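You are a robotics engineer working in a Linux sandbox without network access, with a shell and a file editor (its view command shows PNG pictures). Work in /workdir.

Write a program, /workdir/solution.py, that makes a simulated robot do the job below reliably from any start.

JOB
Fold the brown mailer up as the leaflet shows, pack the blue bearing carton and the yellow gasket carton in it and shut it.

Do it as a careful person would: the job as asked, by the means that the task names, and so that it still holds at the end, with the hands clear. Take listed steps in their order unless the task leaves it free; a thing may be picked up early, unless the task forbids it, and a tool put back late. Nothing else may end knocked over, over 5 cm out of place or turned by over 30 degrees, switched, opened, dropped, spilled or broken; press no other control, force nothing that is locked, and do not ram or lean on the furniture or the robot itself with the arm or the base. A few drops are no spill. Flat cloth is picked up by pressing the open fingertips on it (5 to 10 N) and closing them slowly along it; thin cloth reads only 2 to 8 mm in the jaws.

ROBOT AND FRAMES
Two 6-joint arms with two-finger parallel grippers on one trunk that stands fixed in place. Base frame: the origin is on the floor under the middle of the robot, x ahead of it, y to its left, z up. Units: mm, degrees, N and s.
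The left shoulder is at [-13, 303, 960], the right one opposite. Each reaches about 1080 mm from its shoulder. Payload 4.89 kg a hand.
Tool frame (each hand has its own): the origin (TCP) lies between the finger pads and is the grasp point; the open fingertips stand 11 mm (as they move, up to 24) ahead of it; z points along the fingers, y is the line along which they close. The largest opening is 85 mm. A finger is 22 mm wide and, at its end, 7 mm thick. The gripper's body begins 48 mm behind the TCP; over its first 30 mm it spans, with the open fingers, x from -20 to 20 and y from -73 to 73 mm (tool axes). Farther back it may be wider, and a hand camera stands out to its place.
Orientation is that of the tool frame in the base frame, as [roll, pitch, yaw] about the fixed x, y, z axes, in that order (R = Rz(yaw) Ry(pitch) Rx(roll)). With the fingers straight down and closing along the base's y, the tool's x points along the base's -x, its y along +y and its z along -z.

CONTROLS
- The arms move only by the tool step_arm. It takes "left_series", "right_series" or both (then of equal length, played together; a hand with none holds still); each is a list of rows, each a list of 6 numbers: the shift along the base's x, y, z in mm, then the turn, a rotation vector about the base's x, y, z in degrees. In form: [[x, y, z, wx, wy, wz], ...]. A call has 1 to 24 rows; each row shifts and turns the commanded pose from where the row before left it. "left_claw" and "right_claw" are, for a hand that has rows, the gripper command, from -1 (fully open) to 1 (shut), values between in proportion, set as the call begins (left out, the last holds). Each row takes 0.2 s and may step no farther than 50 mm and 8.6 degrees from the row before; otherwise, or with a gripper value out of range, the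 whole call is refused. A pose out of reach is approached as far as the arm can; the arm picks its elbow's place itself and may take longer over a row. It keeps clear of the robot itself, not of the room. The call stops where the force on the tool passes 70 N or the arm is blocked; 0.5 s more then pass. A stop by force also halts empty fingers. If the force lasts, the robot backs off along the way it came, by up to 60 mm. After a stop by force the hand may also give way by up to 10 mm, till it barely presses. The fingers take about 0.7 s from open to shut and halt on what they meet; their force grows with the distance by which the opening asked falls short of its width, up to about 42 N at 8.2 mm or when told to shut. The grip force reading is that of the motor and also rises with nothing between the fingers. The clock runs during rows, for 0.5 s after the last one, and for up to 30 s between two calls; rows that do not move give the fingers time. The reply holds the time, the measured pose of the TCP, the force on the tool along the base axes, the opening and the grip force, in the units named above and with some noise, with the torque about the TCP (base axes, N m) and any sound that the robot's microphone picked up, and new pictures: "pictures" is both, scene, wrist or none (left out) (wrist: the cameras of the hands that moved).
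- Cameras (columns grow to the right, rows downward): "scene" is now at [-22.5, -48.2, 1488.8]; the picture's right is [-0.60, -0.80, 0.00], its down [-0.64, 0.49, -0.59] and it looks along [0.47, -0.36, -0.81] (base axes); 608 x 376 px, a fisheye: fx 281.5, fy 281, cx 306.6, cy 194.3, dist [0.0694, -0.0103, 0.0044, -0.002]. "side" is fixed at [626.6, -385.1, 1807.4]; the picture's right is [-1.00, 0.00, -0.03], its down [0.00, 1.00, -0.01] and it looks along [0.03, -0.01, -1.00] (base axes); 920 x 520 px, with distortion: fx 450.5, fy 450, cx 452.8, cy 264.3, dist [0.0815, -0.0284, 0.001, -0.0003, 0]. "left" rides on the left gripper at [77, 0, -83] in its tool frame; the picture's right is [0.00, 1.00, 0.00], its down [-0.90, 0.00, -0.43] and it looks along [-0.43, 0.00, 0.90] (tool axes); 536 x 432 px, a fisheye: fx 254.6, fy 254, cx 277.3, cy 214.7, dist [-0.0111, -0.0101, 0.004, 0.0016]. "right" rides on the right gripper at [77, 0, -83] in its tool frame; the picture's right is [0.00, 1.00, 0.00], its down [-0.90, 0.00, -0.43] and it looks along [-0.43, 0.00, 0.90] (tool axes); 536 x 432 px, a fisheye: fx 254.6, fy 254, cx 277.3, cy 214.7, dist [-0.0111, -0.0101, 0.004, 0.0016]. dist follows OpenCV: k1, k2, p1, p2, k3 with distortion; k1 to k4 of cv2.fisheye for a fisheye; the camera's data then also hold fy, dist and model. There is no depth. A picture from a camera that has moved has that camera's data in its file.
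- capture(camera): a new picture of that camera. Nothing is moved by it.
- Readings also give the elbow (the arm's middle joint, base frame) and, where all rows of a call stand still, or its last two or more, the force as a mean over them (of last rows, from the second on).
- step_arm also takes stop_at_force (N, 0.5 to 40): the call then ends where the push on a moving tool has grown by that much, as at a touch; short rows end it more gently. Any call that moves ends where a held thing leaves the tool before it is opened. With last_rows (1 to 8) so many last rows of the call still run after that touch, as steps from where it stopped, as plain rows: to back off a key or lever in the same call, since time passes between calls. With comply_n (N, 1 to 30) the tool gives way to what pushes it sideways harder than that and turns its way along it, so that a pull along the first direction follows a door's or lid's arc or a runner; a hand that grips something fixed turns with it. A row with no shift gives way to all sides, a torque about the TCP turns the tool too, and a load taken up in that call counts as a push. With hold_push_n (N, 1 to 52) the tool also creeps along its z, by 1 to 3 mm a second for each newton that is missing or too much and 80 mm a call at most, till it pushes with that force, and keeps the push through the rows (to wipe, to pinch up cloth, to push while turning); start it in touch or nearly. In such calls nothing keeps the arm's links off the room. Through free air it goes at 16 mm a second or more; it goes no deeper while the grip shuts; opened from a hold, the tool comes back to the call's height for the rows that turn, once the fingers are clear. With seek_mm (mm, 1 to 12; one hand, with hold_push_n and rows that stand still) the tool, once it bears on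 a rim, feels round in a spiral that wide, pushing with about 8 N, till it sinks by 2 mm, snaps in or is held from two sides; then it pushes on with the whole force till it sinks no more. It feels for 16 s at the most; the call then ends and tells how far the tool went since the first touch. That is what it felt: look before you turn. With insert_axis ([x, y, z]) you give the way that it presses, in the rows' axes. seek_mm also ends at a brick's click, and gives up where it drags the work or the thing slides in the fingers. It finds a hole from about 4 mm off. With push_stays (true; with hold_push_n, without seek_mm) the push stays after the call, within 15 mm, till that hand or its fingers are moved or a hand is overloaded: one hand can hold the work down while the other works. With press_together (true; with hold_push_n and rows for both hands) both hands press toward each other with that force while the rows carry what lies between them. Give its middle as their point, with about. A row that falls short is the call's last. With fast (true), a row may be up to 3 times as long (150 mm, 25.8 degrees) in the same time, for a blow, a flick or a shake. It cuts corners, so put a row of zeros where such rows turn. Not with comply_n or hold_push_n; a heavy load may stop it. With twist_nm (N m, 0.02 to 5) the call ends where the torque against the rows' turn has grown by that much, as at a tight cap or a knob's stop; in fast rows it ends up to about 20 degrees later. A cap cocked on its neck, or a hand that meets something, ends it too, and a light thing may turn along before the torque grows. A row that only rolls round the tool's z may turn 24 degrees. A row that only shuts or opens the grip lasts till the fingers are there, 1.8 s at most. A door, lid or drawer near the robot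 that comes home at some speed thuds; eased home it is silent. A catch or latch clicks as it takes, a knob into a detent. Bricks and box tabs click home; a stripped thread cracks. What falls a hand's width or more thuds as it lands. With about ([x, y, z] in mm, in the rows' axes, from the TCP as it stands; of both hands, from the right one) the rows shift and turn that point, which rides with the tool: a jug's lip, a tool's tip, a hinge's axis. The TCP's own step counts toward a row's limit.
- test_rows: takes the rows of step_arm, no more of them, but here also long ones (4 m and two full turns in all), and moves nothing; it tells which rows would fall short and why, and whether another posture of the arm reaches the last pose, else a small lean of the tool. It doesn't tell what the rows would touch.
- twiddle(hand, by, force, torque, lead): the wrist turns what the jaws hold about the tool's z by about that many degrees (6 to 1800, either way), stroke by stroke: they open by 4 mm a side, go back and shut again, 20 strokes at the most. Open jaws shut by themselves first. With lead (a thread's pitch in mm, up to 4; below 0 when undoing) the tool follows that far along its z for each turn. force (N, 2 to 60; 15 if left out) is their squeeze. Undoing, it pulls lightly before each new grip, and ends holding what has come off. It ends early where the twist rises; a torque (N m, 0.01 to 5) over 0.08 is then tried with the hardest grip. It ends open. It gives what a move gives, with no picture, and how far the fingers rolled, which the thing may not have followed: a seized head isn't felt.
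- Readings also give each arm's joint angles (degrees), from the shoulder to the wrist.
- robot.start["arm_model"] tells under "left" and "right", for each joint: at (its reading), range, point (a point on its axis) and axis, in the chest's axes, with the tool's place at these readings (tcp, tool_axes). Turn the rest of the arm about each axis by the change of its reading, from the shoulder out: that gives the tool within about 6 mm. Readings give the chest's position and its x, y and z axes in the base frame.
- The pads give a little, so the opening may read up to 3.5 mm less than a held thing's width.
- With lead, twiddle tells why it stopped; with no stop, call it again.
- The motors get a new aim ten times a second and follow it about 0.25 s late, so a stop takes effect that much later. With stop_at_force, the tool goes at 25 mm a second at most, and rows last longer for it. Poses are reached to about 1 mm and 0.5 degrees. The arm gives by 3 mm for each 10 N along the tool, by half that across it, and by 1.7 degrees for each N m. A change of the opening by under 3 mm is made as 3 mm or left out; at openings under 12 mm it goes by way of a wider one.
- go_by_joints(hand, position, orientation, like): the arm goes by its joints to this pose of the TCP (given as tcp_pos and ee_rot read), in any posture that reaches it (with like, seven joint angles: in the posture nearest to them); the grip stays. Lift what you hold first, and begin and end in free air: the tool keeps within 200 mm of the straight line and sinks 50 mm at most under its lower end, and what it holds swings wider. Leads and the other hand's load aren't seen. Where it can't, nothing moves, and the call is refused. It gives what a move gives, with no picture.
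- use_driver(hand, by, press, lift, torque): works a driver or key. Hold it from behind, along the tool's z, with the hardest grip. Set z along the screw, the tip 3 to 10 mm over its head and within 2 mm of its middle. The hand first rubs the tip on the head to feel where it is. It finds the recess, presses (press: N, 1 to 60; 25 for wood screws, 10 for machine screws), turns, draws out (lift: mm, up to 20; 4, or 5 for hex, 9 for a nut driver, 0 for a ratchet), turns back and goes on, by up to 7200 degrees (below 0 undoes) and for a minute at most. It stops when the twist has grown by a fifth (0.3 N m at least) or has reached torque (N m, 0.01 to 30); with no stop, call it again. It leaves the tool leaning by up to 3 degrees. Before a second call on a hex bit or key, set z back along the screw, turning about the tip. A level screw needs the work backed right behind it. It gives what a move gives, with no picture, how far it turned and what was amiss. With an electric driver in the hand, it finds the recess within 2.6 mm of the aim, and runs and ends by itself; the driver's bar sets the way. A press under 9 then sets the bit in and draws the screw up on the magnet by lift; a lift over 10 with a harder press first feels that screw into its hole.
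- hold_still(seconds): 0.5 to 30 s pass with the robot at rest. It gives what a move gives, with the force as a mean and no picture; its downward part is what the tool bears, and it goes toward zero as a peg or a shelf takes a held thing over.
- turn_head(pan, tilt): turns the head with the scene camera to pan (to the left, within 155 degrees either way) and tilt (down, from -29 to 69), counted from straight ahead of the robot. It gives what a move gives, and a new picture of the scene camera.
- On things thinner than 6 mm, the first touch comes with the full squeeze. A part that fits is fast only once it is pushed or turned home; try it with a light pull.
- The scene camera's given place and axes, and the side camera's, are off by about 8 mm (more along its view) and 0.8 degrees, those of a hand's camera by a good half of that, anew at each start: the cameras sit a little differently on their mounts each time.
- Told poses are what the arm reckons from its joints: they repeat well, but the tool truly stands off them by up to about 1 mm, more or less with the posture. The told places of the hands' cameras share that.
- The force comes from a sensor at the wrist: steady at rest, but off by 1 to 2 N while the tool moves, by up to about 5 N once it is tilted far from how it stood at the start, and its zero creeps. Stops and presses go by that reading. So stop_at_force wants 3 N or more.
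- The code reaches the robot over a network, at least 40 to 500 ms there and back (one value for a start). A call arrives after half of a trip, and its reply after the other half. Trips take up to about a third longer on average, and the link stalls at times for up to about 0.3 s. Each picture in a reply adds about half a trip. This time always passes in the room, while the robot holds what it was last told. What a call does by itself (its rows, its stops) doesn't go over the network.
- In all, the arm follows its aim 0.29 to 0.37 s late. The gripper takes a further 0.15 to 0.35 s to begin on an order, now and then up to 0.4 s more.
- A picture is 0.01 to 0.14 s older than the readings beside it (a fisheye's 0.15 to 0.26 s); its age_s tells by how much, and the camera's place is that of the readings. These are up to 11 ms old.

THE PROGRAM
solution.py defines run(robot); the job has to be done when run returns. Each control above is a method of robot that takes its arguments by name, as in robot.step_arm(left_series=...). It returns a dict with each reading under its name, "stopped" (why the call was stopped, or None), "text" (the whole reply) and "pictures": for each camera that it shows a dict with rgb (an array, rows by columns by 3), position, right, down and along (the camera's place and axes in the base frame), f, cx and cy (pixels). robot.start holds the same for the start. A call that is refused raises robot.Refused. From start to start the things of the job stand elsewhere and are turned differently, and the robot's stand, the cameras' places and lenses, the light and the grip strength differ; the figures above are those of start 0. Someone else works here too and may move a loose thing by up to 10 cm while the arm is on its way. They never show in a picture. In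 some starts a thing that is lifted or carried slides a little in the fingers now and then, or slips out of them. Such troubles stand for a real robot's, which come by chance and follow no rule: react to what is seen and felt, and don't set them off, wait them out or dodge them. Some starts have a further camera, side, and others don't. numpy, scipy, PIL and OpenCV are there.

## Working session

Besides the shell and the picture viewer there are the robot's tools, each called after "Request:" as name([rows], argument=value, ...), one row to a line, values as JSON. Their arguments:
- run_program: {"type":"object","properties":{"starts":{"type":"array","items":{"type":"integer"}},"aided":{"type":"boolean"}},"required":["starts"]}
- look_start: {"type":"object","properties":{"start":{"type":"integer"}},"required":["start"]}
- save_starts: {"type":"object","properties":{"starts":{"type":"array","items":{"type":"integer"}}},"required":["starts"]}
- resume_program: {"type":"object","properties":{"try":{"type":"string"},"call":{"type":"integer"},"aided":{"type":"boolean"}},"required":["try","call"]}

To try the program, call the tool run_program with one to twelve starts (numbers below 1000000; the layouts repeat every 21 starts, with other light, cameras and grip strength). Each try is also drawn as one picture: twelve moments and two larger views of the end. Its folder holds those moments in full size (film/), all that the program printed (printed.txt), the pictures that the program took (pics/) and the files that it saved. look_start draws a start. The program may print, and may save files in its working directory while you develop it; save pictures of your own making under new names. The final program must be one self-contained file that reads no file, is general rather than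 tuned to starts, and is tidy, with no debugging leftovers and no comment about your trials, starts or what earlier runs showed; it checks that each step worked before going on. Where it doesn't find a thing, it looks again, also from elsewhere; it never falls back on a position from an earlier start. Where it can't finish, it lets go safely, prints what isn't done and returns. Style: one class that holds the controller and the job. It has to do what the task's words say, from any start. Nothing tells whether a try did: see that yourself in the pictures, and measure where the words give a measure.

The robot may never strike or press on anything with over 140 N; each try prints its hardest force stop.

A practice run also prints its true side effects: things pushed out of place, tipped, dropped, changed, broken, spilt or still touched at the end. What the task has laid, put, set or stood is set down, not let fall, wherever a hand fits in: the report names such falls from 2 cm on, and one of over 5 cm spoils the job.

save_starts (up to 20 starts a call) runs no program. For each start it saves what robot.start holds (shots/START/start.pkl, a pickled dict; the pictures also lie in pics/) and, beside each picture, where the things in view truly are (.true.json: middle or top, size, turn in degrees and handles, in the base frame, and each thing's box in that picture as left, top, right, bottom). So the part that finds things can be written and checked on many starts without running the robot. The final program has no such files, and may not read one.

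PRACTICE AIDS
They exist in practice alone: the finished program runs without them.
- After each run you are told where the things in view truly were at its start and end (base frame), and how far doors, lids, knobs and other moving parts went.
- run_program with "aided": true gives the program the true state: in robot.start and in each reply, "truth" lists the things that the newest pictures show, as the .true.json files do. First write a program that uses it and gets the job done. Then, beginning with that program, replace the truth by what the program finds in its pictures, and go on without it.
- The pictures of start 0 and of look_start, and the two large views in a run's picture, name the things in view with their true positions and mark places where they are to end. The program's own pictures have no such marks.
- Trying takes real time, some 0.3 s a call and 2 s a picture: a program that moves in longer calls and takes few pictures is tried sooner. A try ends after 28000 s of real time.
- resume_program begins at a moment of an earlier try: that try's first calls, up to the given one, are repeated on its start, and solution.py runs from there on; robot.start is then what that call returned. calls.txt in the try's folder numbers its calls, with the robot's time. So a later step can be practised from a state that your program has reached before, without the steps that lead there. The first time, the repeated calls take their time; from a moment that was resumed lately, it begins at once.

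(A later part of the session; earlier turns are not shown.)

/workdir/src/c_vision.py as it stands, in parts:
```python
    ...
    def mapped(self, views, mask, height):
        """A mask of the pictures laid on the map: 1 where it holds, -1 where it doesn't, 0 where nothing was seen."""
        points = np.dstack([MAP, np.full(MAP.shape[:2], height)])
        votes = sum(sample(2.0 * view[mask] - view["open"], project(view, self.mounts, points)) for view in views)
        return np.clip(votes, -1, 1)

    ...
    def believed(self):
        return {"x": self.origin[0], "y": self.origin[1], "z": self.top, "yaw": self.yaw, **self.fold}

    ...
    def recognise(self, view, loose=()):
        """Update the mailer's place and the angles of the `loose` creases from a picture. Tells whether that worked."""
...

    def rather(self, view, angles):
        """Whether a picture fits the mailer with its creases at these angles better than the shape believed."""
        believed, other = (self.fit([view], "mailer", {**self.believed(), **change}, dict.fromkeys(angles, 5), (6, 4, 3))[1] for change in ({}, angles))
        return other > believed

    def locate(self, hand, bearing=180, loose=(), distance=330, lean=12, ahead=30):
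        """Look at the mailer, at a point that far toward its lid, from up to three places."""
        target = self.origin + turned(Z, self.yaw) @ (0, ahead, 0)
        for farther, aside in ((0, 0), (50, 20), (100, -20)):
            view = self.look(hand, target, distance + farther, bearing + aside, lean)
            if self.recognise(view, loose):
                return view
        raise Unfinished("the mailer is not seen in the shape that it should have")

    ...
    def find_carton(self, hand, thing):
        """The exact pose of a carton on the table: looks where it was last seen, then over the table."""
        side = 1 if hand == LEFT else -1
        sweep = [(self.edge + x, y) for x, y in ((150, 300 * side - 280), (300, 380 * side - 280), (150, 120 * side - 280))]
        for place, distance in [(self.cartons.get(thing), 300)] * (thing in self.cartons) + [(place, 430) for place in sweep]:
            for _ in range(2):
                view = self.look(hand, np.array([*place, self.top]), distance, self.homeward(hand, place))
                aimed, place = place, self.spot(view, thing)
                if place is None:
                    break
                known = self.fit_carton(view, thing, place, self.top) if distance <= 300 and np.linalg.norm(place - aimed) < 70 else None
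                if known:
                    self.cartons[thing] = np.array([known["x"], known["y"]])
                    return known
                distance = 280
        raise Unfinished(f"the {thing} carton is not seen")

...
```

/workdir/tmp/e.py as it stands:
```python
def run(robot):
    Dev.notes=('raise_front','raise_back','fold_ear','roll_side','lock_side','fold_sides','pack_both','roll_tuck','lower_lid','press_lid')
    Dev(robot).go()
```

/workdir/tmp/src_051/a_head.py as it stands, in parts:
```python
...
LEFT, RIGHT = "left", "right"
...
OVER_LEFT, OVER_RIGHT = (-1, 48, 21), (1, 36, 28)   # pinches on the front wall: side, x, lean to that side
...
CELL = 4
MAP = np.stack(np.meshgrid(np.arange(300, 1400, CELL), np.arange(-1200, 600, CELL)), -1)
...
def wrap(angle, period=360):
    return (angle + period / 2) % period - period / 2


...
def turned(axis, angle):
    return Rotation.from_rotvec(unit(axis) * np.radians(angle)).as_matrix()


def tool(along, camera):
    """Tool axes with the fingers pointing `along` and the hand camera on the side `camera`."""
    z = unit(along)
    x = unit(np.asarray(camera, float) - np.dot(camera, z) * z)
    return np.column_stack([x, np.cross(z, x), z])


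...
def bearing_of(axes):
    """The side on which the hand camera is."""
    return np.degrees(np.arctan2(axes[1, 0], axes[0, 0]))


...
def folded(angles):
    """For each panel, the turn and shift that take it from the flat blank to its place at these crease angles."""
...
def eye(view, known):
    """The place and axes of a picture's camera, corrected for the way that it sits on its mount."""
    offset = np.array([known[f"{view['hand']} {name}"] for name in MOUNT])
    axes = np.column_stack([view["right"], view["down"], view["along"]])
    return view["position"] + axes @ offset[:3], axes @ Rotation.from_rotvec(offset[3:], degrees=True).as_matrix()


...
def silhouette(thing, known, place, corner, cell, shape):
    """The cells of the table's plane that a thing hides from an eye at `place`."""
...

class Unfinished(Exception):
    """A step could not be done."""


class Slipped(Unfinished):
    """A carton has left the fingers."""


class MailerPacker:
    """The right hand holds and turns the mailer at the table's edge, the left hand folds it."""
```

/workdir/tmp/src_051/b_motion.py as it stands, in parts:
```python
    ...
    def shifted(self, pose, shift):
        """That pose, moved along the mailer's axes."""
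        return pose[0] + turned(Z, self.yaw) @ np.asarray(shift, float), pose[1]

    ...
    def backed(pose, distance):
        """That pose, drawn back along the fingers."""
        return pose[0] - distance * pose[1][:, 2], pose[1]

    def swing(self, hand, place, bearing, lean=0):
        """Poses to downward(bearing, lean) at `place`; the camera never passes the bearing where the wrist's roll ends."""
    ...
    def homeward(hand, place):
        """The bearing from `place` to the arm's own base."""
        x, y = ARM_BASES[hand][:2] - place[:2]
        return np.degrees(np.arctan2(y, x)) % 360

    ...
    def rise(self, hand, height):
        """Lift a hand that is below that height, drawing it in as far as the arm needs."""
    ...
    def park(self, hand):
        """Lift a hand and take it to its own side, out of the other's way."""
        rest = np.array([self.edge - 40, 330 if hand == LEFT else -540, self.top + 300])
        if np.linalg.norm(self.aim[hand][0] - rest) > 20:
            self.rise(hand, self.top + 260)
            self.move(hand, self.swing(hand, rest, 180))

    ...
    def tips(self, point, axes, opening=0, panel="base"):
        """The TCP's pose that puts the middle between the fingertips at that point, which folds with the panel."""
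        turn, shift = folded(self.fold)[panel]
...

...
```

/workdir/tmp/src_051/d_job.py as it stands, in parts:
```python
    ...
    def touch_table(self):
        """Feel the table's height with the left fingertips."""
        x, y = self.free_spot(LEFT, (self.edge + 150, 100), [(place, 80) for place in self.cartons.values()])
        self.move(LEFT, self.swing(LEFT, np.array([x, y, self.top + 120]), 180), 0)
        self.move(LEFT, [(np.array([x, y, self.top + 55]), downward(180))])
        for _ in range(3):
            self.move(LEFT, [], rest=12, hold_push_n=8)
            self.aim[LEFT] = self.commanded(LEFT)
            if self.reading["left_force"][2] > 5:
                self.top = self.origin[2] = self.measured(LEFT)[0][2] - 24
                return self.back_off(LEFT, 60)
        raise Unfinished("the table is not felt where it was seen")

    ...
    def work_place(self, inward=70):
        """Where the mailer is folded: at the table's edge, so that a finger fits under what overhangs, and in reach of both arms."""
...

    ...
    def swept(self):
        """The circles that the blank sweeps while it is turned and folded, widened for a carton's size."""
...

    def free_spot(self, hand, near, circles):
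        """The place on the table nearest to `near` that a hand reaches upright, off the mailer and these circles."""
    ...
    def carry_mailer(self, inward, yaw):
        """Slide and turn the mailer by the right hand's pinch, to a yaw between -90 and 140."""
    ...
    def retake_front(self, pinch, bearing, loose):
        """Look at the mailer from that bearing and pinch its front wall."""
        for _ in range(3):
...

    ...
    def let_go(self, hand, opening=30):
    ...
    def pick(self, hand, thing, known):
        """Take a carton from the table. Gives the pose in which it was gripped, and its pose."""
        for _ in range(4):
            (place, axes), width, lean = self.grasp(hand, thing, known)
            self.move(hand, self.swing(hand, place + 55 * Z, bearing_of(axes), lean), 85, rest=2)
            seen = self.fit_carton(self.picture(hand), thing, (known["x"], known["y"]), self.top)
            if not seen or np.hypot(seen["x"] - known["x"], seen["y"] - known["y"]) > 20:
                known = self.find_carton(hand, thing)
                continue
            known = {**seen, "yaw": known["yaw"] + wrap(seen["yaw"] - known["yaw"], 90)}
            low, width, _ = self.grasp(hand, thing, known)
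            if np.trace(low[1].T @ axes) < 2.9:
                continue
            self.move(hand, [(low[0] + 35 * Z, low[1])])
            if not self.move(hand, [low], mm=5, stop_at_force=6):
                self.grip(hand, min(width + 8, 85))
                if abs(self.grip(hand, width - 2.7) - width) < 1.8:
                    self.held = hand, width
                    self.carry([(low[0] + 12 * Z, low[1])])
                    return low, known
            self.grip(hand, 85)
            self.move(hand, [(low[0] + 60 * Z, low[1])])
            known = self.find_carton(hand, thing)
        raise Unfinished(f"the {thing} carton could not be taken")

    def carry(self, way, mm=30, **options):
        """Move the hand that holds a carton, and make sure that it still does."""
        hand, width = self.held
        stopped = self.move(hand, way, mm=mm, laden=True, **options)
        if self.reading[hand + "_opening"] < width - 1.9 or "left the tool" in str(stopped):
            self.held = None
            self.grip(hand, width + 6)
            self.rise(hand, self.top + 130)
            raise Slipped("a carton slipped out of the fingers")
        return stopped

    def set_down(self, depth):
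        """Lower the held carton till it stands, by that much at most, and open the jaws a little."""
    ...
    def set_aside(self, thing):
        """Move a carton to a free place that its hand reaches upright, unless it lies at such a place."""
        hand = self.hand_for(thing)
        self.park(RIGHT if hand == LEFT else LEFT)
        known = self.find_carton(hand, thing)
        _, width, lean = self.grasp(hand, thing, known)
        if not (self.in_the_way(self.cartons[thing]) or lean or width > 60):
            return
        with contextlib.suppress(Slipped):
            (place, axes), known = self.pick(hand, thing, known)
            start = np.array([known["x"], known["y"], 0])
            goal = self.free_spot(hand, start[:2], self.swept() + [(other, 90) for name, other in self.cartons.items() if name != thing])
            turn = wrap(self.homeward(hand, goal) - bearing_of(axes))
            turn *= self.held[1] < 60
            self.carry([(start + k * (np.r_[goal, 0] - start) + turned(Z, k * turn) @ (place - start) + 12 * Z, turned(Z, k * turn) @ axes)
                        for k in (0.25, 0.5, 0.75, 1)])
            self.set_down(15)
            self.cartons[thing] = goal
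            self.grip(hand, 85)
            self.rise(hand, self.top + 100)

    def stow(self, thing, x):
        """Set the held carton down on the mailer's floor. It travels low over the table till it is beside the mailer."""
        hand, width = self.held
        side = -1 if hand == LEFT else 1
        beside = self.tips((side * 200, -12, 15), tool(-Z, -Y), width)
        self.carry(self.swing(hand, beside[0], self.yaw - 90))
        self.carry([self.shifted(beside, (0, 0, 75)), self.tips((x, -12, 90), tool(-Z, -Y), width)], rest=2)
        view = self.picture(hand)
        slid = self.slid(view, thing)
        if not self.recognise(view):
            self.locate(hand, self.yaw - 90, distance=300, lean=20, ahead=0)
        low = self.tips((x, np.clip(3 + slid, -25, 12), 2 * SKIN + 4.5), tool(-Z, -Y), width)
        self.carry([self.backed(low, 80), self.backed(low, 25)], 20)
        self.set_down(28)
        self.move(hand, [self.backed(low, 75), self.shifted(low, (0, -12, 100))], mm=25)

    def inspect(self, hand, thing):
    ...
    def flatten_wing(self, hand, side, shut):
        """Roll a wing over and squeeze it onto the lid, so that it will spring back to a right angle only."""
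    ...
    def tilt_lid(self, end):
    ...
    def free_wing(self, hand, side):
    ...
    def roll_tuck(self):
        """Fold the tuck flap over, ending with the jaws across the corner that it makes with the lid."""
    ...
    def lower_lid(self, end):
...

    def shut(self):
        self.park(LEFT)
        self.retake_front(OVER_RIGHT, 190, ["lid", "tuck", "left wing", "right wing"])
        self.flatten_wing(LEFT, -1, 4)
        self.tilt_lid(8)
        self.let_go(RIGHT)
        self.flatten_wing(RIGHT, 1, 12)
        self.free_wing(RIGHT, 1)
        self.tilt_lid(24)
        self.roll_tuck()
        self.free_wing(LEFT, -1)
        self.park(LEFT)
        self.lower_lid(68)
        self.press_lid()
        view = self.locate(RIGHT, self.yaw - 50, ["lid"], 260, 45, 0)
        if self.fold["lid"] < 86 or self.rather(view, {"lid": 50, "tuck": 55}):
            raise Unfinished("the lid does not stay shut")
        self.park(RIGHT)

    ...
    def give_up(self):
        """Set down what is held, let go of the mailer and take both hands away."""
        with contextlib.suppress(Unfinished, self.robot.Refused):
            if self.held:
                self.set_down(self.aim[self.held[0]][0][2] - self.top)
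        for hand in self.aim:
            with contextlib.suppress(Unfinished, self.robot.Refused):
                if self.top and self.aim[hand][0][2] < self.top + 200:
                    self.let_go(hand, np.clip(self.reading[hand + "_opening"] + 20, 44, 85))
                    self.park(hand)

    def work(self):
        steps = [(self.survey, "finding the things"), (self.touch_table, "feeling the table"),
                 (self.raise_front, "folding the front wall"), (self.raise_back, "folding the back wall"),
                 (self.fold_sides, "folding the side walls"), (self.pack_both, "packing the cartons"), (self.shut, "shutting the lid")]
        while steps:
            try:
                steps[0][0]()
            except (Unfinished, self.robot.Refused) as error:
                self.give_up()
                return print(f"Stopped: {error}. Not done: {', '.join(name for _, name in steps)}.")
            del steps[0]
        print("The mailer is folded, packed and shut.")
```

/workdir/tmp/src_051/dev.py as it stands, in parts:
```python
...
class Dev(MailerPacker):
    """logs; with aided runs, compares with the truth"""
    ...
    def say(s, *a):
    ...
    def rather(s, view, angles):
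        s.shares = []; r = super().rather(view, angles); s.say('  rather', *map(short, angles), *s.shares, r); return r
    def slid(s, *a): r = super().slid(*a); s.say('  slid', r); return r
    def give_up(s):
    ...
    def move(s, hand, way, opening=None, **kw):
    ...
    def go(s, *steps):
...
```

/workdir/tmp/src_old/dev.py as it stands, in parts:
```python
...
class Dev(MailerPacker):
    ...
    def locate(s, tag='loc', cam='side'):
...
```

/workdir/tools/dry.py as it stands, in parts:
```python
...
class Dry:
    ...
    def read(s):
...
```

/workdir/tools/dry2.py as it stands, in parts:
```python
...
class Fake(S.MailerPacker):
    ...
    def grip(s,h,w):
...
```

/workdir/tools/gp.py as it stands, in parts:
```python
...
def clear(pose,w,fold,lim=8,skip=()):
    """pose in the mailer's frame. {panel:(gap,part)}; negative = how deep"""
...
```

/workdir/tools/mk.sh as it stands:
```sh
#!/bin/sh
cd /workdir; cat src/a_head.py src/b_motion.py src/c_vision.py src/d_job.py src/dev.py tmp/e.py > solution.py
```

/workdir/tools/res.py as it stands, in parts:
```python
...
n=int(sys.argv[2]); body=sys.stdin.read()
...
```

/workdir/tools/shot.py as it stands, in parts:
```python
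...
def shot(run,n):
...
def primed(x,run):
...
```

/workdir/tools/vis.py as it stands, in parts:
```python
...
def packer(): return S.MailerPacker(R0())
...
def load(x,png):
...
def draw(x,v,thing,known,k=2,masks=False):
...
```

View /workdir/tmp/v.png

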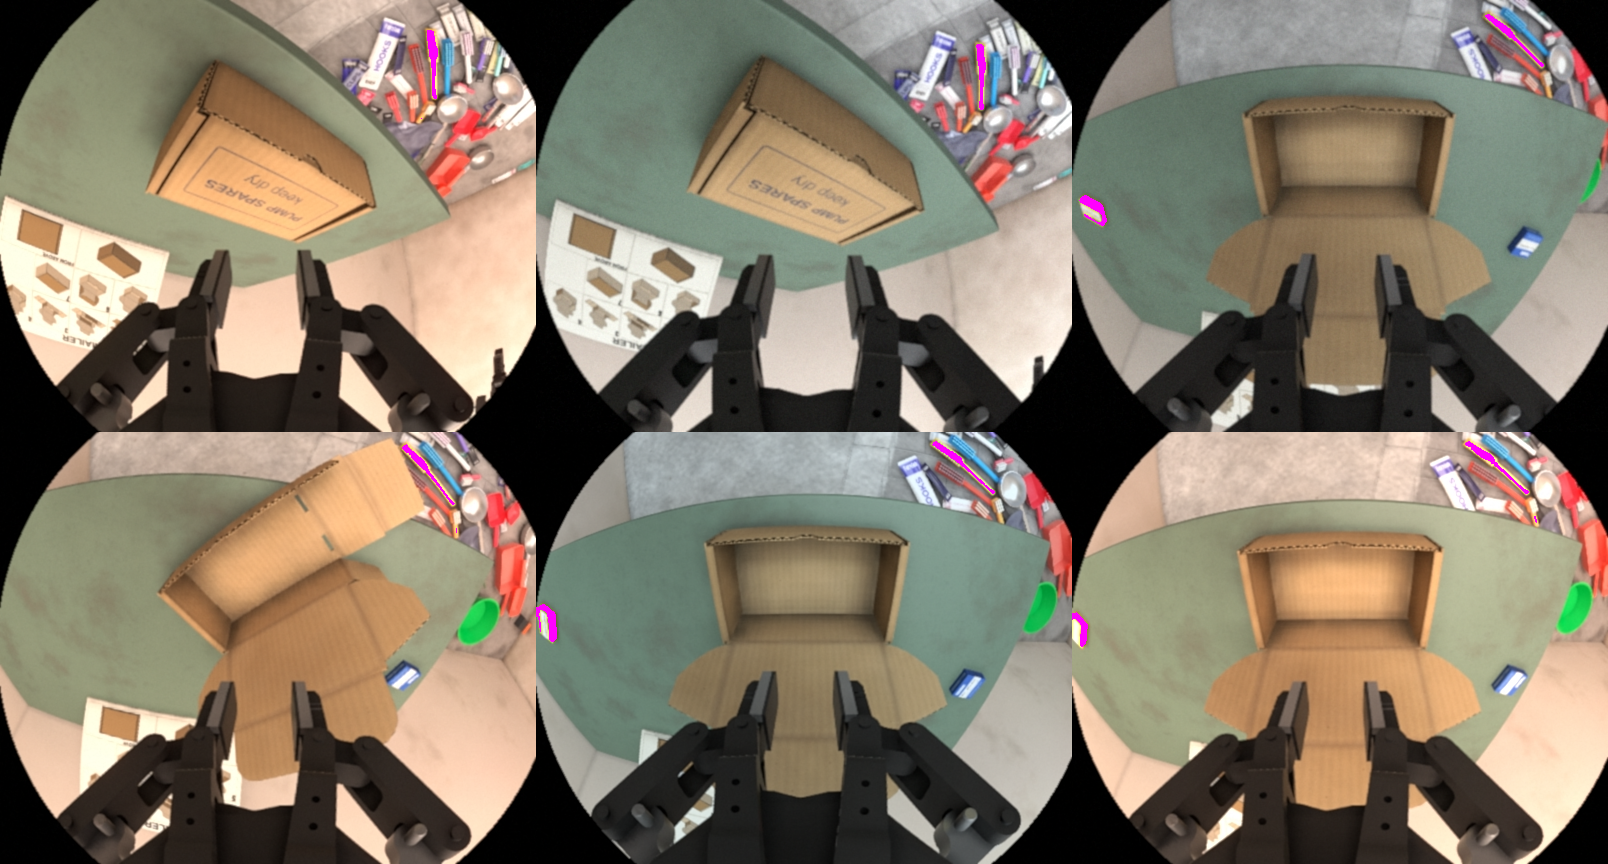

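```bash
cd /workdir; export PYTHONPATH=tools:$PYTHONPATH; python3 - <<'E'
import re
def sub(p,a,b,n=1):
    s=open(p).read(); assert s.count(a)>=1,(p,a); 
    if n==1: assert s.count(a)==1,(p,a)
    open(p,'w').write(s.replace(a,b))
sub('src/a_head.py','''class Unfinished(Exception):
    """A step could not be done."""


class Slipped(Unfinished):
    """A carton has left the fingers."""


''','')
for f in ('b_motion','c_vision','d_job'): sub(f'src/{f}.py','raise Unfinished(','raise RuntimeError(',0)
J='src/d_job.py'
sub(J,'''                    self.carry([(low[0] + 12 * Z, low[1])])
                    return low, known
            self.grip(hand, 85)
            self.move(hand, [(low[0] + 60 * Z, low[1])])
''','''                    if self.carry([(low[0] + 12 * Z, low[1])]):
                        return low, known
            self.grip(hand, 85)
            self.rise(hand, low[0][2] + 60)
''')
sub(J,'''"""Move the hand that holds a carton, and make sure that it still does."""''','''"""Move the hand that holds a carton. Tells whether it still does; if not, it has been lifted clear."""''')
sub(J,'''            raise Slipped("a carton slipped out of the fingers")
        return stopped
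''','''        return self.held is not None
''')
s=open(J).read(); a=s.index('        with contextlib.suppress(Slipped):\n            (place, axes), known'); b=s.index('    def stow(')
s=s[:a]+'''        (place, axes), known = self.pick(hand, thing, known)
        start = np.array([known["x"], known["y"], 0])
        goal = self.free_spot(hand, start[:2], self.swept() + [(other, 90) for name, other in self.cartons.items() if name != thing])
        turn = wrap(self.homeward(hand, goal) - bearing_of(axes)) * (self.held[1] < 60)
        if self.carry([(start + k * (np.r_[goal, 0] - start) + turned(Z, k * turn) @ (place - start) + 12 * Z, turned(Z, k * turn) @ axes)
                       for k in (0.25, 0.5, 0.75, 1)]):
            self.set_down(15)
            self.cartons[thing] = goal
            self.grip(hand, 85)
            self.rise(hand, self.top + 100)
        else:
            self.find_carton(hand, thing)

'''+s[b:]
open(J,'w').write(s)
sub(J,'''        self.carry(self.swing(hand, beside[0], self.yaw - 90))
        self.carry([self.shifted(beside, (0, 0, 75)), self.tips((x, -12, 90), tool(-Z, -Y), width)], rest=2)
''','''        over = self.tips((x, -12, 90), tool(-Z, -Y), width)
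        if not (self.carry(self.swing(hand, beside[0], self.yaw - 90)) and self.carry([self.shifted(beside, (0, 0, 75)), over], rest=2)):
            return
''')
sub(J,'''        self.carry([self.backed(low, 80), self.backed(low, 25)], 20)
        self.set_down(28)
        self.move(hand, [self.backed(low, 75), self.shifted(low, (0, -12, 100))], mm=25)
''','''        if self.carry([self.backed(low, 80), self.backed(low, 25)], 20):
            self.set_down(28)
            self.move(hand, [self.backed(low, 75), self.shifted(low, (0, -12, 100))], mm=25)
''')
sub(J,'''            with contextlib.suppress(Slipped):
                self.pick(hand, thing, known)
                self.stow(thing, x)
''','''            self.pick(hand, thing, known)
            self.stow(thing, x)
''')
s=open(J).read(); a=s.index('    def shut(self):'); b=s.index('        self.lower_lid(68)')
s=s[:a]+'''    def fold_flaps(self):
        """Fold in the lid's wings and its tuck flap, which the right hand keeps holding. Tells whether all three are seen folded."""
        flaps = ["left wing", "right wing", "tuck"]
        self.park(LEFT)
        self.retake_front(OVER_RIGHT, 190, ["lid", *flaps])
        if np.linalg.norm(self.origin - self.work_place(90)) > 30 or abs(wrap(self.yaw + 90)) > 6:
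            self.carry_mailer(90, -90)
        self.flatten_wing(LEFT, -1, 4)
        self.tilt_lid(8)
        self.let_go(RIGHT)
        self.flatten_wing(RIGHT, 1, 12)
        self.free_wing(RIGHT, 1)
        self.tilt_lid(24)
        self.roll_tuck()
        self.free_wing(LEFT, -1)
        view = self.locate(LEFT, self.yaw - 135, (), 400, 42)
        self.park(LEFT)
        return not any(self.rather(view, {flap: angle}) for flap in flaps for angle in (0, 45))

    def shut(self):
        """Fold the lid's flaps, lead them into the mailer and press the lid home."""
        for _ in range(3):
            if self.fold_flaps():
                break
            self.let_go(RIGHT, 70)
            self.park(RIGHT)
            self.fold.update(lid=8, tuck=65)
        else:
            raise RuntimeError("the lid's flaps do not stay folded")
'''+s[b:]
s=s.replace('contextlib.suppress(Unfinished, self.robot.Refused)','contextlib.suppress(RuntimeError, self.robot.Refused)').replace('except (Unfinished, self.robot.Refused) as error','except Exception as error')
open(J,'w').write(s)
sub('src/dev.py','''    def slid(s, *a): r = super().slid(*a); s.say('  slid', r); return r''','''    def slid(s, *a): r = super().slid(*a); s.say('  slid', r, a[1], 'grip', s.reading[s.held[0] + '_opening'], s.reading[s.held[0] + '_gripper_force']); return r''')
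E
grep -n "Unfinished\|Slipped" src/*.py tools/*.py; cat tools/res.py; sh tools/mk.sh;  Q=1 python3 tools/dry2.py 0 14:693 2>&1 | tail -20
```

```text
"""res.py try call 'python lines using x' -> tmp/e.py that restores the Dev state dumped at that call"""
import sys,pickle,base64,os
f=open(f'/workdir/runs/{sys.argv[1]}/states.pkl','rb'); S={}
while 1:
    try: n,t,d=pickle.load(f); S[n]=(t,d)
    except EOFError: break
if len(sys.argv)<3: print({n:t for n,(t,d) in S.items()}); sys.exit()
n=int(sys.argv[2]); body=sys.stdin.read()
open('/workdir/tmp/e.py','w').write("def run(robot):\n    Dev.notes=%s\n    x=Dev(robot).restore(%d,%r)\n    def steps():\n%s\n    x.steps=steps; x.go('steps')\n"%(tuple(sys.argv[3].split()) if len(sys.argv)>3 else (),n,base64.b64encode(pickle.dumps(S[n][1])).decode(),''.join('        '+l+'\n' for l in body.splitlines())))
os.system('/workdir/tools/mk.sh'); print('restored',S[n][0])
0 edge 588 t605 l err0 jump19 gap33 margin17 r err0 jump15 gap51 margin16 ['pick blue lean0 w52', 'drag 24/24 230mm', 'pick blue lean0 w52', 'pick yellow lean0 w50']
14 edge 693 t671 l err0 jump18 gap38 margin5 r err0 jump16 gap51 margin14 ['pick blue lean0 w52', 'drag 0/0 67mm', 'drag -124/-137 0mm', 'drag 0/-14 0mm', 'drag 0/0 75mm', 'drag -14/-14 0mm', 'pick blue lean0 w52', 'pick yellow lean18 w50', 'pick yellow lean0 w50']
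```

```bash
cd /workdir; export PYTHONPATH=tools:$PYTHONPATH; python3 tools/res.py 051_start7 282 'flatten_wing roll_tuck free_wing lower_lid press_lid carry_mailer' <<'E'
f=x.fold_flaps; n=[0]
def g():
    r=f(); n[0]+=1; x.say('flaps',r); return r and n[0]>1
x.fold_flaps=g
w=x.work_place
x.work_place=lambda i=70: w(i)+(0,35*(n[0]==0),0)
x.shut()
E
sed -n 280,284p runs/051_start7/calls.txt | cut -c1-150
```

```text
restored pack_both
280 600.0 s step_arm
281 600.2 s capture
282 600.7 s capture
283 602.6 s step_arm
284 602.8 s capture
```

Request:
resume_program(try="runs/051_start7", call=282, aided=true)

```text
start 7: the program ran to its end; ended at 932 s after 165 calls; force stops 0; side effects: none; picture: runs/052_start7/film.png
truly, at the start (base frame, mm): brown mailer middle [762.0, -360.0, 741.0], turned -48.0 degrees; blue bearing carton middle [753.0, -29.0, 749.0], turned -46.0 degrees; brown mailer inside top [765.0, -357.0, 743.0], turned -48.0 degrees; yellow gasket carton middle [775.0, -723.0, 750.0], turned -64.0 degrees; brown mailer left front ear middle [621.0, -333.0, 741.0], turned to -0.0 degrees (shut 90.0, open 0.0); brown mailer front wall middle [698.0, -419.0, 741.0], turned to 0.0 degrees (shut 90.0, open 0.0); brown mailer left outer wall middle [678.0, -267.0, 741.0], turned to -0.0 degrees (shut 90.0, open 0.0); brown mailer right front ear middle [776.0, -503.0, 741.0], turned to -0.0 degrees (shut 90.0, open 0.0)
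truly, at the end (base frame, mm): brown mailer middle [686.0, -137.0, 741.0], turned -86.0 degrees; blue bearing carton middle [660.0, -182.0, 752.0], turned 4.0 degrees; brown mailer inside top [690.0, -136.0, 743.0], turned -86.0 degrees; yellow gasket carton middle [667.0, -118.0, 753.0], turned 4.0 degrees; brown mailer right lid wing middle [713.0, -213.0, 854.0], turned to 97.9 degrees (shut 90.0, open 0.0); brown mailer right wall top middle [693.0, -226.0, 805.0], turned to 87.6 degrees (shut 90.0, open 0.0); brown mailer right front ear middle [661.0, -229.0, 772.0], turned to 89.5 degrees (shut 90.0, open 0.0); brown mailer right outer wall middle [693.0, -230.0, 773.0], turned to 89.6 degrees (shut 90.0, open 0.0); brown mailer right inner wall middle [692.0, -223.0, 774.0], turned to 91.7 degrees (shut 90.0, open 0.0); brown mailer tuck flap middle [691.0, -136.0, 916.0], turned to 70.5 degrees (shut 90.0, open 0.0); brown mailer right back ear middle [723.0, -224.0, 771.0], turned to 89.5 degrees (shut 90.0, open 0.0)
truly, parts that move: brown mailer left front ear turns from 90 (shut) to 0 (open) degrees: -0 at the start, -0 to 169.7 on the way, 89.5 at the end; brown mailer front wall turns from 90 (shut) to 0 (open) degrees: 0 at the start, 0 to 99.8 on the way, 89.5 at the end; brown mailer left outer wall turns from 90 (shut) to 0 (open) degrees: -0 at the start, -0 to 90.5 on the way, 89.6 at the end; brown mailer right front ear turns from 90 (shut) to 0 (open) degrees: -0 at the start, -0 to 171.1 on the way, 89.5 at the end; brown mailer left lid wing turns from 90 (shut) to 0 (open) degrees: 0 at the start, 0 to 172 on the way, 103.4 at the end; brown mailer left back ear turns from 90 (shut) to 0 (open) degrees: 0 at the start, -76.9 to 163.5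 on the way, 89.5 at the end; brown mailer right outer wall turns from 90 (shut) to 0 (open) degrees: -0 at the start, -0 to 90.5 on the way, 89.6 at the end; brown mailer right wall top turns from 90 (shut) to 0 (open) degrees: 0 at the start, 0 to 98.9 on the way, 87.6 at the end
FAILED RuntimeError("the lid's flaps do not stay folded")
```

```bash
cd /workdir; cut -c1-190 runs/052_start7/log.txt | head -48; ls runs/052_start7/pics/*left.png
```

```text
c284 #1 retake_front r 0.98 (683 -147 -90) err 0.4 0.5 0.5 moved 0.1 -0.2 0.1 l=-10/-10 lw=-1/0 rw=1/1 t=-1/-1
c290 carry_mailer(90,-90) 685 -101 742 y-90 T0 liw=93 lwt=87 l=-10 riw=92 rwt=88 |L 0 -0 -1 0.0 |R 1 2 -0 2.7
c299 flatten_wing('left',-1,4) 684 -102 742 y-90 T0 llw=172 lwt=87 l=-11 riw=92 rwt=88 |L -0 1 -2 8.2 |R 2 2 -1 2.7
c311 flatten_wing('right',1,12) 684 -102 742 y-91 T0 liw=93 llw=172 lwt=87 l=5 riw=92 rlw=169 rwt=88 |L -0 -2 -1 8.2 |R 2 6 -1 9.9
c314 free_wing('right',1) 685 -104 742 y-89 T0 bw=91 liw=93 llw=172 lwt=87 l=5 rlw=93 rwt=88 |L -0 1 -1 8.2 |R 2 4 -0 71.7
c326 roll_tuck 683 -104 742 y-89 T0 bw=91 liw=93 llw=172 lwt=87 l=21 rlw=93 rwt=88 tf=117 |L -0 -2 -1 8.2 |R 1 4 -1 37.1
c329 free_wing('left',-1) 682 -103 741 y-90 T0 bw=91 liw=93 llw=122 lwt=87 l=20 rlw=93 rwt=88 tf=117 |L -0 1 -1 72.1 |R 2 1 0 36.7
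c332 #2 fold_flaps l 0.83 (682 -103 -90) err 0.1 0.2 0.3 moved -1.9 -0.8 0.3
c333   rather lw 0.82 0.74 False
c333   rather lw 0.82 0.82 True
c333 flaps False
c339 #3 retake_front r 0.97 (682 -103 -90) err 0.0 -0.3 0.5 moved -0.1 -0.5 0.2 l=12/10 lw=103/103 rw=92/93 t=68/69
c345 carry_mailer(90,-90) 684 -133 742 y-90 T0 liw=92 l=7 riw=92 rlw=109 rwt=88 tf=68 |L 0 -0 -1 72.1 |R -0 2 -0 2.7
c354 flatten_wing('left',-1,4) 684 -133 742 y-90 T0 llw=172 lwt=87 l=9 riw=92 rlw=111 rwt=88 tf=68 |L 0 0 -1 8.8 |R 1 3 -0 2.7
c366 flatten_wing('right',1,12) 684 -133 741 y-91 T0 liw=92 llw=172 lwt=87 l=7 riw=92 rlw=165 rwt=88 tf=68 |L -0 -3 -2 8.8 |R 2 8 2 11.6
c369 free_wing('right',1) 686 -133 742 y-90 T0 liw=92 llw=172 lwt=87 l=7 rlw=95 rwt=88 tf=68 |L 0 1 -1 8.8 |R 1 4 -1 72.8
c381 roll_tuck 684 -134 742 y-90 T0 bw=91 liw=92 llw=172 lwt=87 l=21 rlw=95 rwt=88 tf=119 |L -0 -3 0 8.8 |R 1 6 -1 36.0
c385 free_wing('left',-1) 680 -135 741 y-86 T0 bw=91 liw=92 llw=128 lwt=87 l=20 rlw=95 rwt=88 tf=119 |L -0 1 -1 72.4 |R 1 1 0 35.7
c388 #4 fold_flaps l 0.80 (680 -135 -86) err 0.3 1.1 0.0 moved -3.7 3.1 4.0
c389   rather lw 0.79 0.72 False
c389   rather lw 0.79 0.81 True
c389 flaps False
c395 #5 retake_front r 0.97 (680 -135 -86) err 0.4 0.6 0.2 moved 0.1 -0.5 0.2 l=12/10 lw=103/103 rw=94/95 t=69/71
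c408 flatten_wing('left',-1,4) 676 -133 746 y-82 T3 liw=92 llw=172 lwt=87 l=7 riw=92 rwt=88 tf=70 |L -10 12 3 9.5 |R 11 -12 3 4.4
c420 flatten_wing('right',1,12) 682 -141 747 y-87 T3 liw=92 llw=172 lwt=87 l=5 riw=92 rlw=168 rwt=88 tf=70 |L -0 -2 -1 7.5 |R 2 6 -1 11.2
c423 free_wing('right',1) 685 -138 745 y-85 T3 liw=92 llw=172 lwt=87 l=4 rlw=98 rwt=88 tf=70 |L -1 1 -2 7.5 |R 1 4 0 72.1
c435 roll_tuck 686 -138 745 y-84 T3 bw=91 liw=92 llw=172 lwt=87 l=19 rlw=98 rwt=88 tf=116 |L -2 1 -2 7.5 |R 2 1 1 42.5
c438 free_wing('left',-1) 686 -137 744 y-86 T3 bw=91 liw=92 llw=114 lwt=87 l=21 rlw=98 rwt=88 tf=116 |L -1 0 -0 72.4 |R 1 1 0 40.8
c441 #6 fold_flaps l 0.89 (686 -137 -86) err -0.6 -0.6 0.5 moved 5.0 -3.1 0.3
c442   rather lw 0.87 0.75 False
c442   rather lw 0.87 0.86 False
c442   rather rw 0.88 0.85 False
c442   rather rw 0.88 0.82 False
c442   rather t 0.88 0.93 True
c442 flaps False
c446 FAILED Traceback (most recent call last):
  File "solution.py", line 1351, in go
    for n in steps or ['work']: getattr(s, n)()
                                ~~~~~~~~~~~~~^^
  File "solution.py", line 1365, in steps
    x.shut()
    ~~~~~~^^
  File "solution.py", line 1230, in shut
    raise RuntimeError("the lid's flaps do not stay folded")
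RuntimeError: the lid's flaps do not stay folded

c447 end 686 -137 741 y-86 T0 riw=92 rlw=98 rwt=88 tf=70 |L 1 0 -1 72.4 |R -0 0 -1 70.4
runs/052_start7/pics/377_left.png
runs/052_start7/pics/433_left.png
runs/052_start7/pics/487_left.png
```

```bash
cd /workdir; export PYTHONPATH=tools:$PYTHONPATH; cat > tmp/w1.py <<'E'
from vis import *; from shot import *
import pickle
f=open('runs/052_start7/states.pkl','rb'); St={}
while 1:
    try: n,t,d=pickle.load(f); St[n]=d
    except EOFError: break
ims=[]
for n,p in((329,377),(438,487)):
    x=packer(); x.__dict__.update(St[n]); v=load(x,f'runs/052_start7/pics/{p}_left.png'); print(x.fold); x.recognise(v)
    ims.append(draw(x,v,'mailer',{**dict.fromkeys(S.PANELS,0),**x.believed()},3)[250:950,400:1200])
    x.recognise(v,['lid','tuck','left wing','right wing']); print({k:round(x.fold[k]) for k in ['lid','tuck','left wing','right wing']})
cv2.imwrite('tmp/v.png',np.hstack(ims))
E
python3 tmp/w1.py
```

```text
{'front': 91, 'back': 90, 'lid': np.float64(24.0), 'left back ear': 90, 'right back ear': 90, 'tuck': 115, 'right front ear': 90, 'right outer': 90, 'right top': 90, 'right inner': 90, 'left front ear': 90, 'left outer': 90, 'left top': 90, 'left inner': 90, 'left wing': 92, 'right wing': 92}
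{'lid': 22, 'tuck': 116, 'left wing': 94, 'right wing': 91}
{'front': 91, 'back': 90, 'lid': np.float64(24.0), 'left back ear': 90, 'right back ear': 90, 'tuck': 115, 'right front ear': 90, 'right outer': 90, 'right top': 90, 'right inner': 90, 'left front ear': 90, 'left outer': 90, 'left top': 90, 'left inner': 90, 'left wing': 92, 'right wing': 92}
{'lid': 23, 'tuck': 109, 'left wing': 95, 'right wing': 89}
```

View /workdir/tmp/v.png

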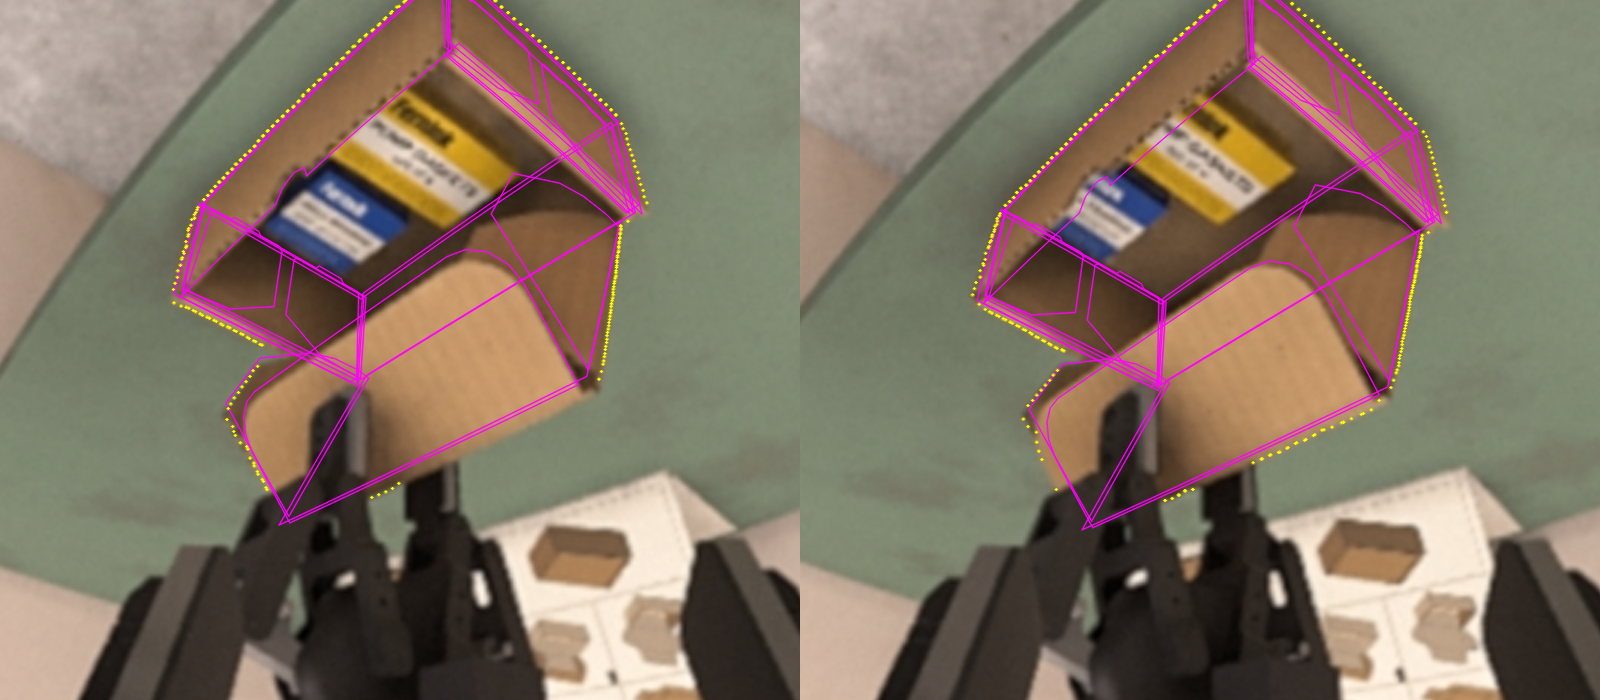

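```bash
cd /workdir; export PYTHONPATH=tools:$PYTHONPATH; python3 - <<'E'
p='src/c_vision.py'; s=open(p).read(); a=s.index('    def rather('); b=s.index('    def locate(')
s=s[:a]+'''    def sticks_out(self, view, angles):
        """Whether a picture shows board where there should be none, but would be with the creases at these angles."""
        believed, other = (silhouette("mailer", {**self.believed(), **change}, eye(view, self.mounts)[0], MAP[0, 0], CELL, MAP.shape[:2])
                           for change in ({}, angles))
        return self.mapped([view], "mailer", self.top)[other > cv2.dilate(believed, np.ones((5, 5)))].sum() > 15

'''+s[b:]
open(p,'w').write(s)
p='src/d_job.py'; s=open(p).read().replace('self.rather(','self.sticks_out(').replace('''        for _ in range(3):
            if self.fold_flaps():''','''        for _ in range(2):
            if self.fold_flaps():'''); open(p,'w').write(s)
p='src/dev.py'; s=open(p).read(); a=s.index('    def rather('); b=s.index('    def slid(')
s=s[:a]+'''    def votes(self, view, angles):
        believed, other = (silhouette("mailer", {**self.believed(), **change}, eye(view, self.mounts)[0], MAP[0, 0], CELL, MAP.shape[:2]) for change in ({}, angles))
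        v = self.mapped([view], "mailer", self.top)[other > cv2.dilate(believed, np.ones((5, 5)))]; return '%d/%d' % (v.sum(), len(v))
    def sticks_out(s, view, angles):
        r = super().sticks_out(view, angles); s.say('  sticks', *map(short, angles), s.votes(view, angles), r); return r
'''+s[b:]; open(p,'w').write(s)
E
sh tools/mk.sh; cat > tmp/w2.py <<'E'
from vis import *; from shot import *
import pickle,re,os
def states(run):
    f=open(f'runs/{run}/states.pkl','rb'); St={}
    while 1:
        try: n,t,d=pickle.load(f); St[n]=(t,d)
        except EOFError: return St
V=S.Dev.votes
St=states('052_start7')
for n,p in((329,377),(385,433),(438,487)):
    x=packer(); x.__dict__.update(St[n][1]); v=load(x,f'runs/052_start7/pics/{p}_left.png'); x.recognise(v)
    print([V(x,v,{f:a}) for f in('left wing','right wing','tuck') for a in(0,45)])
for d in sorted(glob.glob('runs/05[01]_start*')):
    run=os.path.basename(d); St=states(run); out=[]; L=open(d+'/log.txt').read().splitlines()
    looks=[(int(m[1]),int(m[2])) for l in L if (m:=re.match(r'c(\d+) #(\d+) look_from_side',l))]
    for i,(c,n) in enumerate(looks[:4]):
        side='right' if i<2 else 'left'; c0=looks[i|1][0]
        x=packer(); x.__dict__.update(pickle.loads(pickle.dumps(St[max(k for k in St if k<c0)][1]))); x.fold[side+' front ear']=90; v=load(x,shot(run,n)); ok=x.recognise(v,['lid','tuck','back'])
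        out.append('%s %s %s|'%('' if ok else 'LOST',V(x,v,{side+' back ear':-44}),V(x,v,{side+' front ear':0})))
    n=[int(m[1]) for l in L if (m:=re.match(r'c\d+ #(\d+) shut',l))][-1]; x=primed(packer(),run); v=load(x,shot(run,n))
    print(run[9:],*out,V(x,v,{'lid':50,'tuck':55}),V(x,v,{'right wing':45}),V(x,v,{'left wing':45}))
E
python3 tmp/w2.py
```

```text
['-350/350', '0/0', '-28/59', '-119/119', '-1738/5188', '-327/401']
['-308/308', '0/0', '0/38', '-93/93', '-1617/4495', '-328/465']
['-380/380', '0/0', '0/56', '-110/115', '-1899/5532', '-194/376']
0  0/0 0/20|  0/0 -15/15|  0/0 8/11|  0/0 -9/9| -7192/8070 -98/98 0/0
1  0/0 5/10|  0/0 -14/14|  -1/2 5/21|  -2/2 -22/22| -6111/6843 -92/92 0/0
10  0/0 11/26|  0/0 -26/26|  0/0 6/12|  0/0 -16/16| -6367/7538 -100/100 0/0
3  0/0 10/14|  0/0 -14/14|  0/0 6/16|  0/0 -24/24| -6243/7427 -73/73 0/0
11  65/83 5/18|  -92/92 -18/18|  66/93 2/22|  -83/83 -16/16| -6563/7351 -74/74 0/0
12  65/81 13/18|  -78/78 -14/14|  68/78 2/15|  -84/84 -16/16| -9650/11195 -97/97 0/0
13  73/88 6/12|  -104/104 -12/12|  76/88 7/15|  -88/88 -15/15| -7376/8463 -99/99 0/0
15  66/92 1/18|  -94/94 -14/14|  71/89 7/13|  -91/91 -12/12| -7982/8881 -73/73 0/0
16  59/87 7/15|  -100/100 -14/14|  66/98 3/16|  -93/93 -15/15| -5685/6776 -102/102 0/0
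2  56/75 6/19|  -94/94 -18/18|  56/87 4/15|  -87/87 -16/16| -5156/5961 -92/92 0/0
4  63/95 11/18|  -99/99 -18/18| LOST 73/91 4/16|  -96/96 -15/15| -5628/6686 -96/96 0/0
5  63/83 4/23|  -92/92 -12/12|  63/90 6/15|  -91/91 -21/21| -6377/7285 -93/93 0/0
6  60/87 7/18|  -97/97 -16/16|  61/94 3/23|  -89/89 -21/21| -6025/6863 -90/90 0/0
7  61/77 12/25|  -89/89 -18/18|  72/96 6/15|  -99/99 -15/15| -6307/7518 -94/94 0/0
8  56/84 5/18|  -88/88 -12/12|  58/89 0/27|  -91/91 -23/23| -6925/7891 -95/95 0/0
9  61/86 5/13|  -91/91 -15/15|  64/95 0/20|  -93/93 -15/15| -5404/6173 -70/70 0/0
```

```bash
cd /workdir; export PYTHONPATH=tools:$PYTHONPATH; sed -i 's/other > cv2.dilate(believed, np.ones((5, 5)))\].sum() > 15/other > cv2.dilate(believed, np.ones((3, 3)))].sum() > 5/' src/c_vision.py; sed -i 's/cv2.dilate(believed, np.ones((5, 5)))/cv2.dilate(believed, np.ones((3, 3)))/' src/dev.py; sh tools/mk.sh; python3 tmp/w2.py | sed -n '1,3p;8,20p'; grep -h "#1[5-9] look_from_side" runs/051_start4/log.txt
```

```text
['-401/401', '0/0', '-33/83', '-165/169', '-1679/5282', '-339/439']
['-357/357', '0/0', '0/56', '-135/141', '-1549/4597', '-344/508']
['-434/434', '0/0', '1/82', '-119/164', '-1925/5632', '-193/412']
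11  77/100 24/42|  -111/111 -42/42|  84/113 21/45|  -103/103 -39/39| -6672/7460 -103/103 0/0
12  79/99 32/41|  -96/96 -36/36|  84/98 21/37|  -104/104 -37/37| -9763/11308 -129/129 0/0
13  88/106 22/35|  -123/123 -35/35|  93/106 25/39|  -106/106 -39/39| -7485/8572 -129/129 0/0
15  79/110 17/42|  -113/113 -37/37|  88/107 25/37|  -108/108 -36/36| -8092/8991 -102/102 0/0
16  71/107 24/39|  -122/122 -36/36|  82/120 23/38|  -113/113 -37/37| -5794/6885 -133/133 0/0
2  70/90 21/42|  -116/116 -40/40|  71/106 21/38|  -104/104 -40/40| -5264/6069 -123/123 0/0
4  79/113 30/42|  -119/119 -42/42| LOST 91/111 24/38|  -118/118 -38/38| -5734/6792 -126/126 0/0
5  78/102 21/48|  -112/112 -33/33|  79/108 24/37|  -111/111 -44/44| -6484/7392 -123/123 0/0
6  75/106 27/42|  -117/117 -38/38|  75/114 22/46|  -106/106 -44/44| -6133/6971 -119/119 0/0
7  74/94 34/49|  -108/108 -42/42|  90/115 25/38|  -120/120 -38/38| -6417/7628 -126/126 0/0
8  68/102 23/42|  -106/106 -34/34|  73/108 15/53|  -110/110 -48/48| -7034/8000 -128/128 0/0
9  76/105 23/36|  -112/112 -37/37|  78/115 17/43|  -113/113 -39/39| -5508/6278 -101/101 0/0
c119 #15 look_from_side l 0.97 (741 -121 140) err -0.3 0.4 -0.2 moved 0.2 -0.3 0.0 l=-11/-10 t=-1/-99 b=87/86
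c158 #17 look_from_side l 0.82 (744 -120 -45) err -0.7 1.2 0.4 moved 1.0 1.1 0.2 l=-12/-10 t=-0/-1 lbe=-44/-99
c174 #18 look_from_side l 0.86 (744 -120 -45) err -0.6 0.6 0.3 moved 0.1 -0.6 -0.1 l=-11/-10 t=-1/-99 b=89/89
```

```bash
cd /workdir; export PYTHONPATH=tools:$PYTHONPATH; sed -i 's/np.ones((3, 3)))\].sum() > 5/np.ones((3, 3)))].sum() > 8/' src/c_vision.py; sh tools/mk.sh; python3 - <<'E'
from vis import *; from shot import *
import re,os
R=[]
for d in sorted(glob.glob('runs/05[01]_start*')):
    for l in open(d+'/log.txt'):
        m=re.match(r'c\d+ #(\d+) (\w+) [lr] ([\d. ]+) \(',l)
        if m: R.append((max(map(float,m[3].split())),os.path.basename(d),int(m[1]),m[2]))
R.sort(); print(R[:14]); ims=[]
for _,run,n,_ in R[:4]:
    x=primed(packer(),run); v=load(x,shot(run,n)); ims.append(np.vstack([v['rgb'][40:340,80:480,::-1],draw(x,v,'mailer',None,1,True)[40:340,80:480]]))
cv2.imwrite('tmp/v.png',np.hstack(ims))
E
```

```text
[(0.82, '051_start4', 17, 'look_from_side'), (0.83, '051_start5', 21, 'look_from_side'), (0.85, '051_start6', 21, 'look_from_side'), (0.86, '051_start13', 20, 'look_from_side'), (0.86, '051_start15', 19, 'look_from_side'), (0.86, '051_start15', 20, 'look_from_side'), (0.86, '051_start16', 18, 'look_from_side'), (0.86, '051_start4', 18, 'look_from_side'), (0.86, '051_start5', 20, 'look_from_side'), (0.86, '051_start8', 18, 'look_from_side'), (0.87, '050_start10', 20, 'look_from_side'), (0.87, '051_start16', 19, 'look_from_side'), (0.87, '051_start6', 22, 'look_from_side'), (0.87, '051_start8', 19, 'look_from_side')]
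```

View /workdir/tmp/v.png

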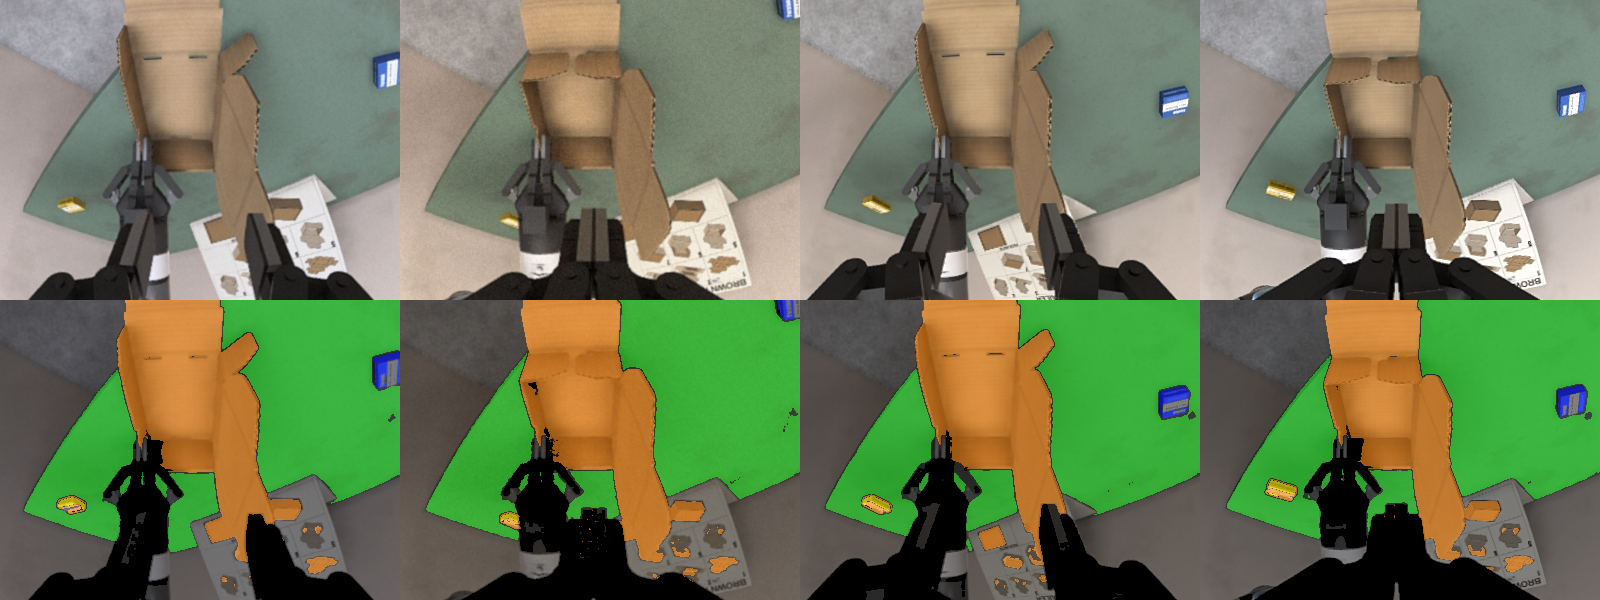

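```bash
cd /workdir; cat > tmp/e.py <<'E'
def run(robot):
    Dev.notes=('raise_front','raise_back','fold_ear','roll_side','lock_side','fold_sides','pack_both','roll_tuck','lower_lid','press_lid')
    Dev(robot).go()
E
cp tmp/e.py tmp/e_full.py; sh tools/mk.sh; mkdir -p tmp/src_053; cp src/*.py tmp/src_053/
```

```text
(no output)
```

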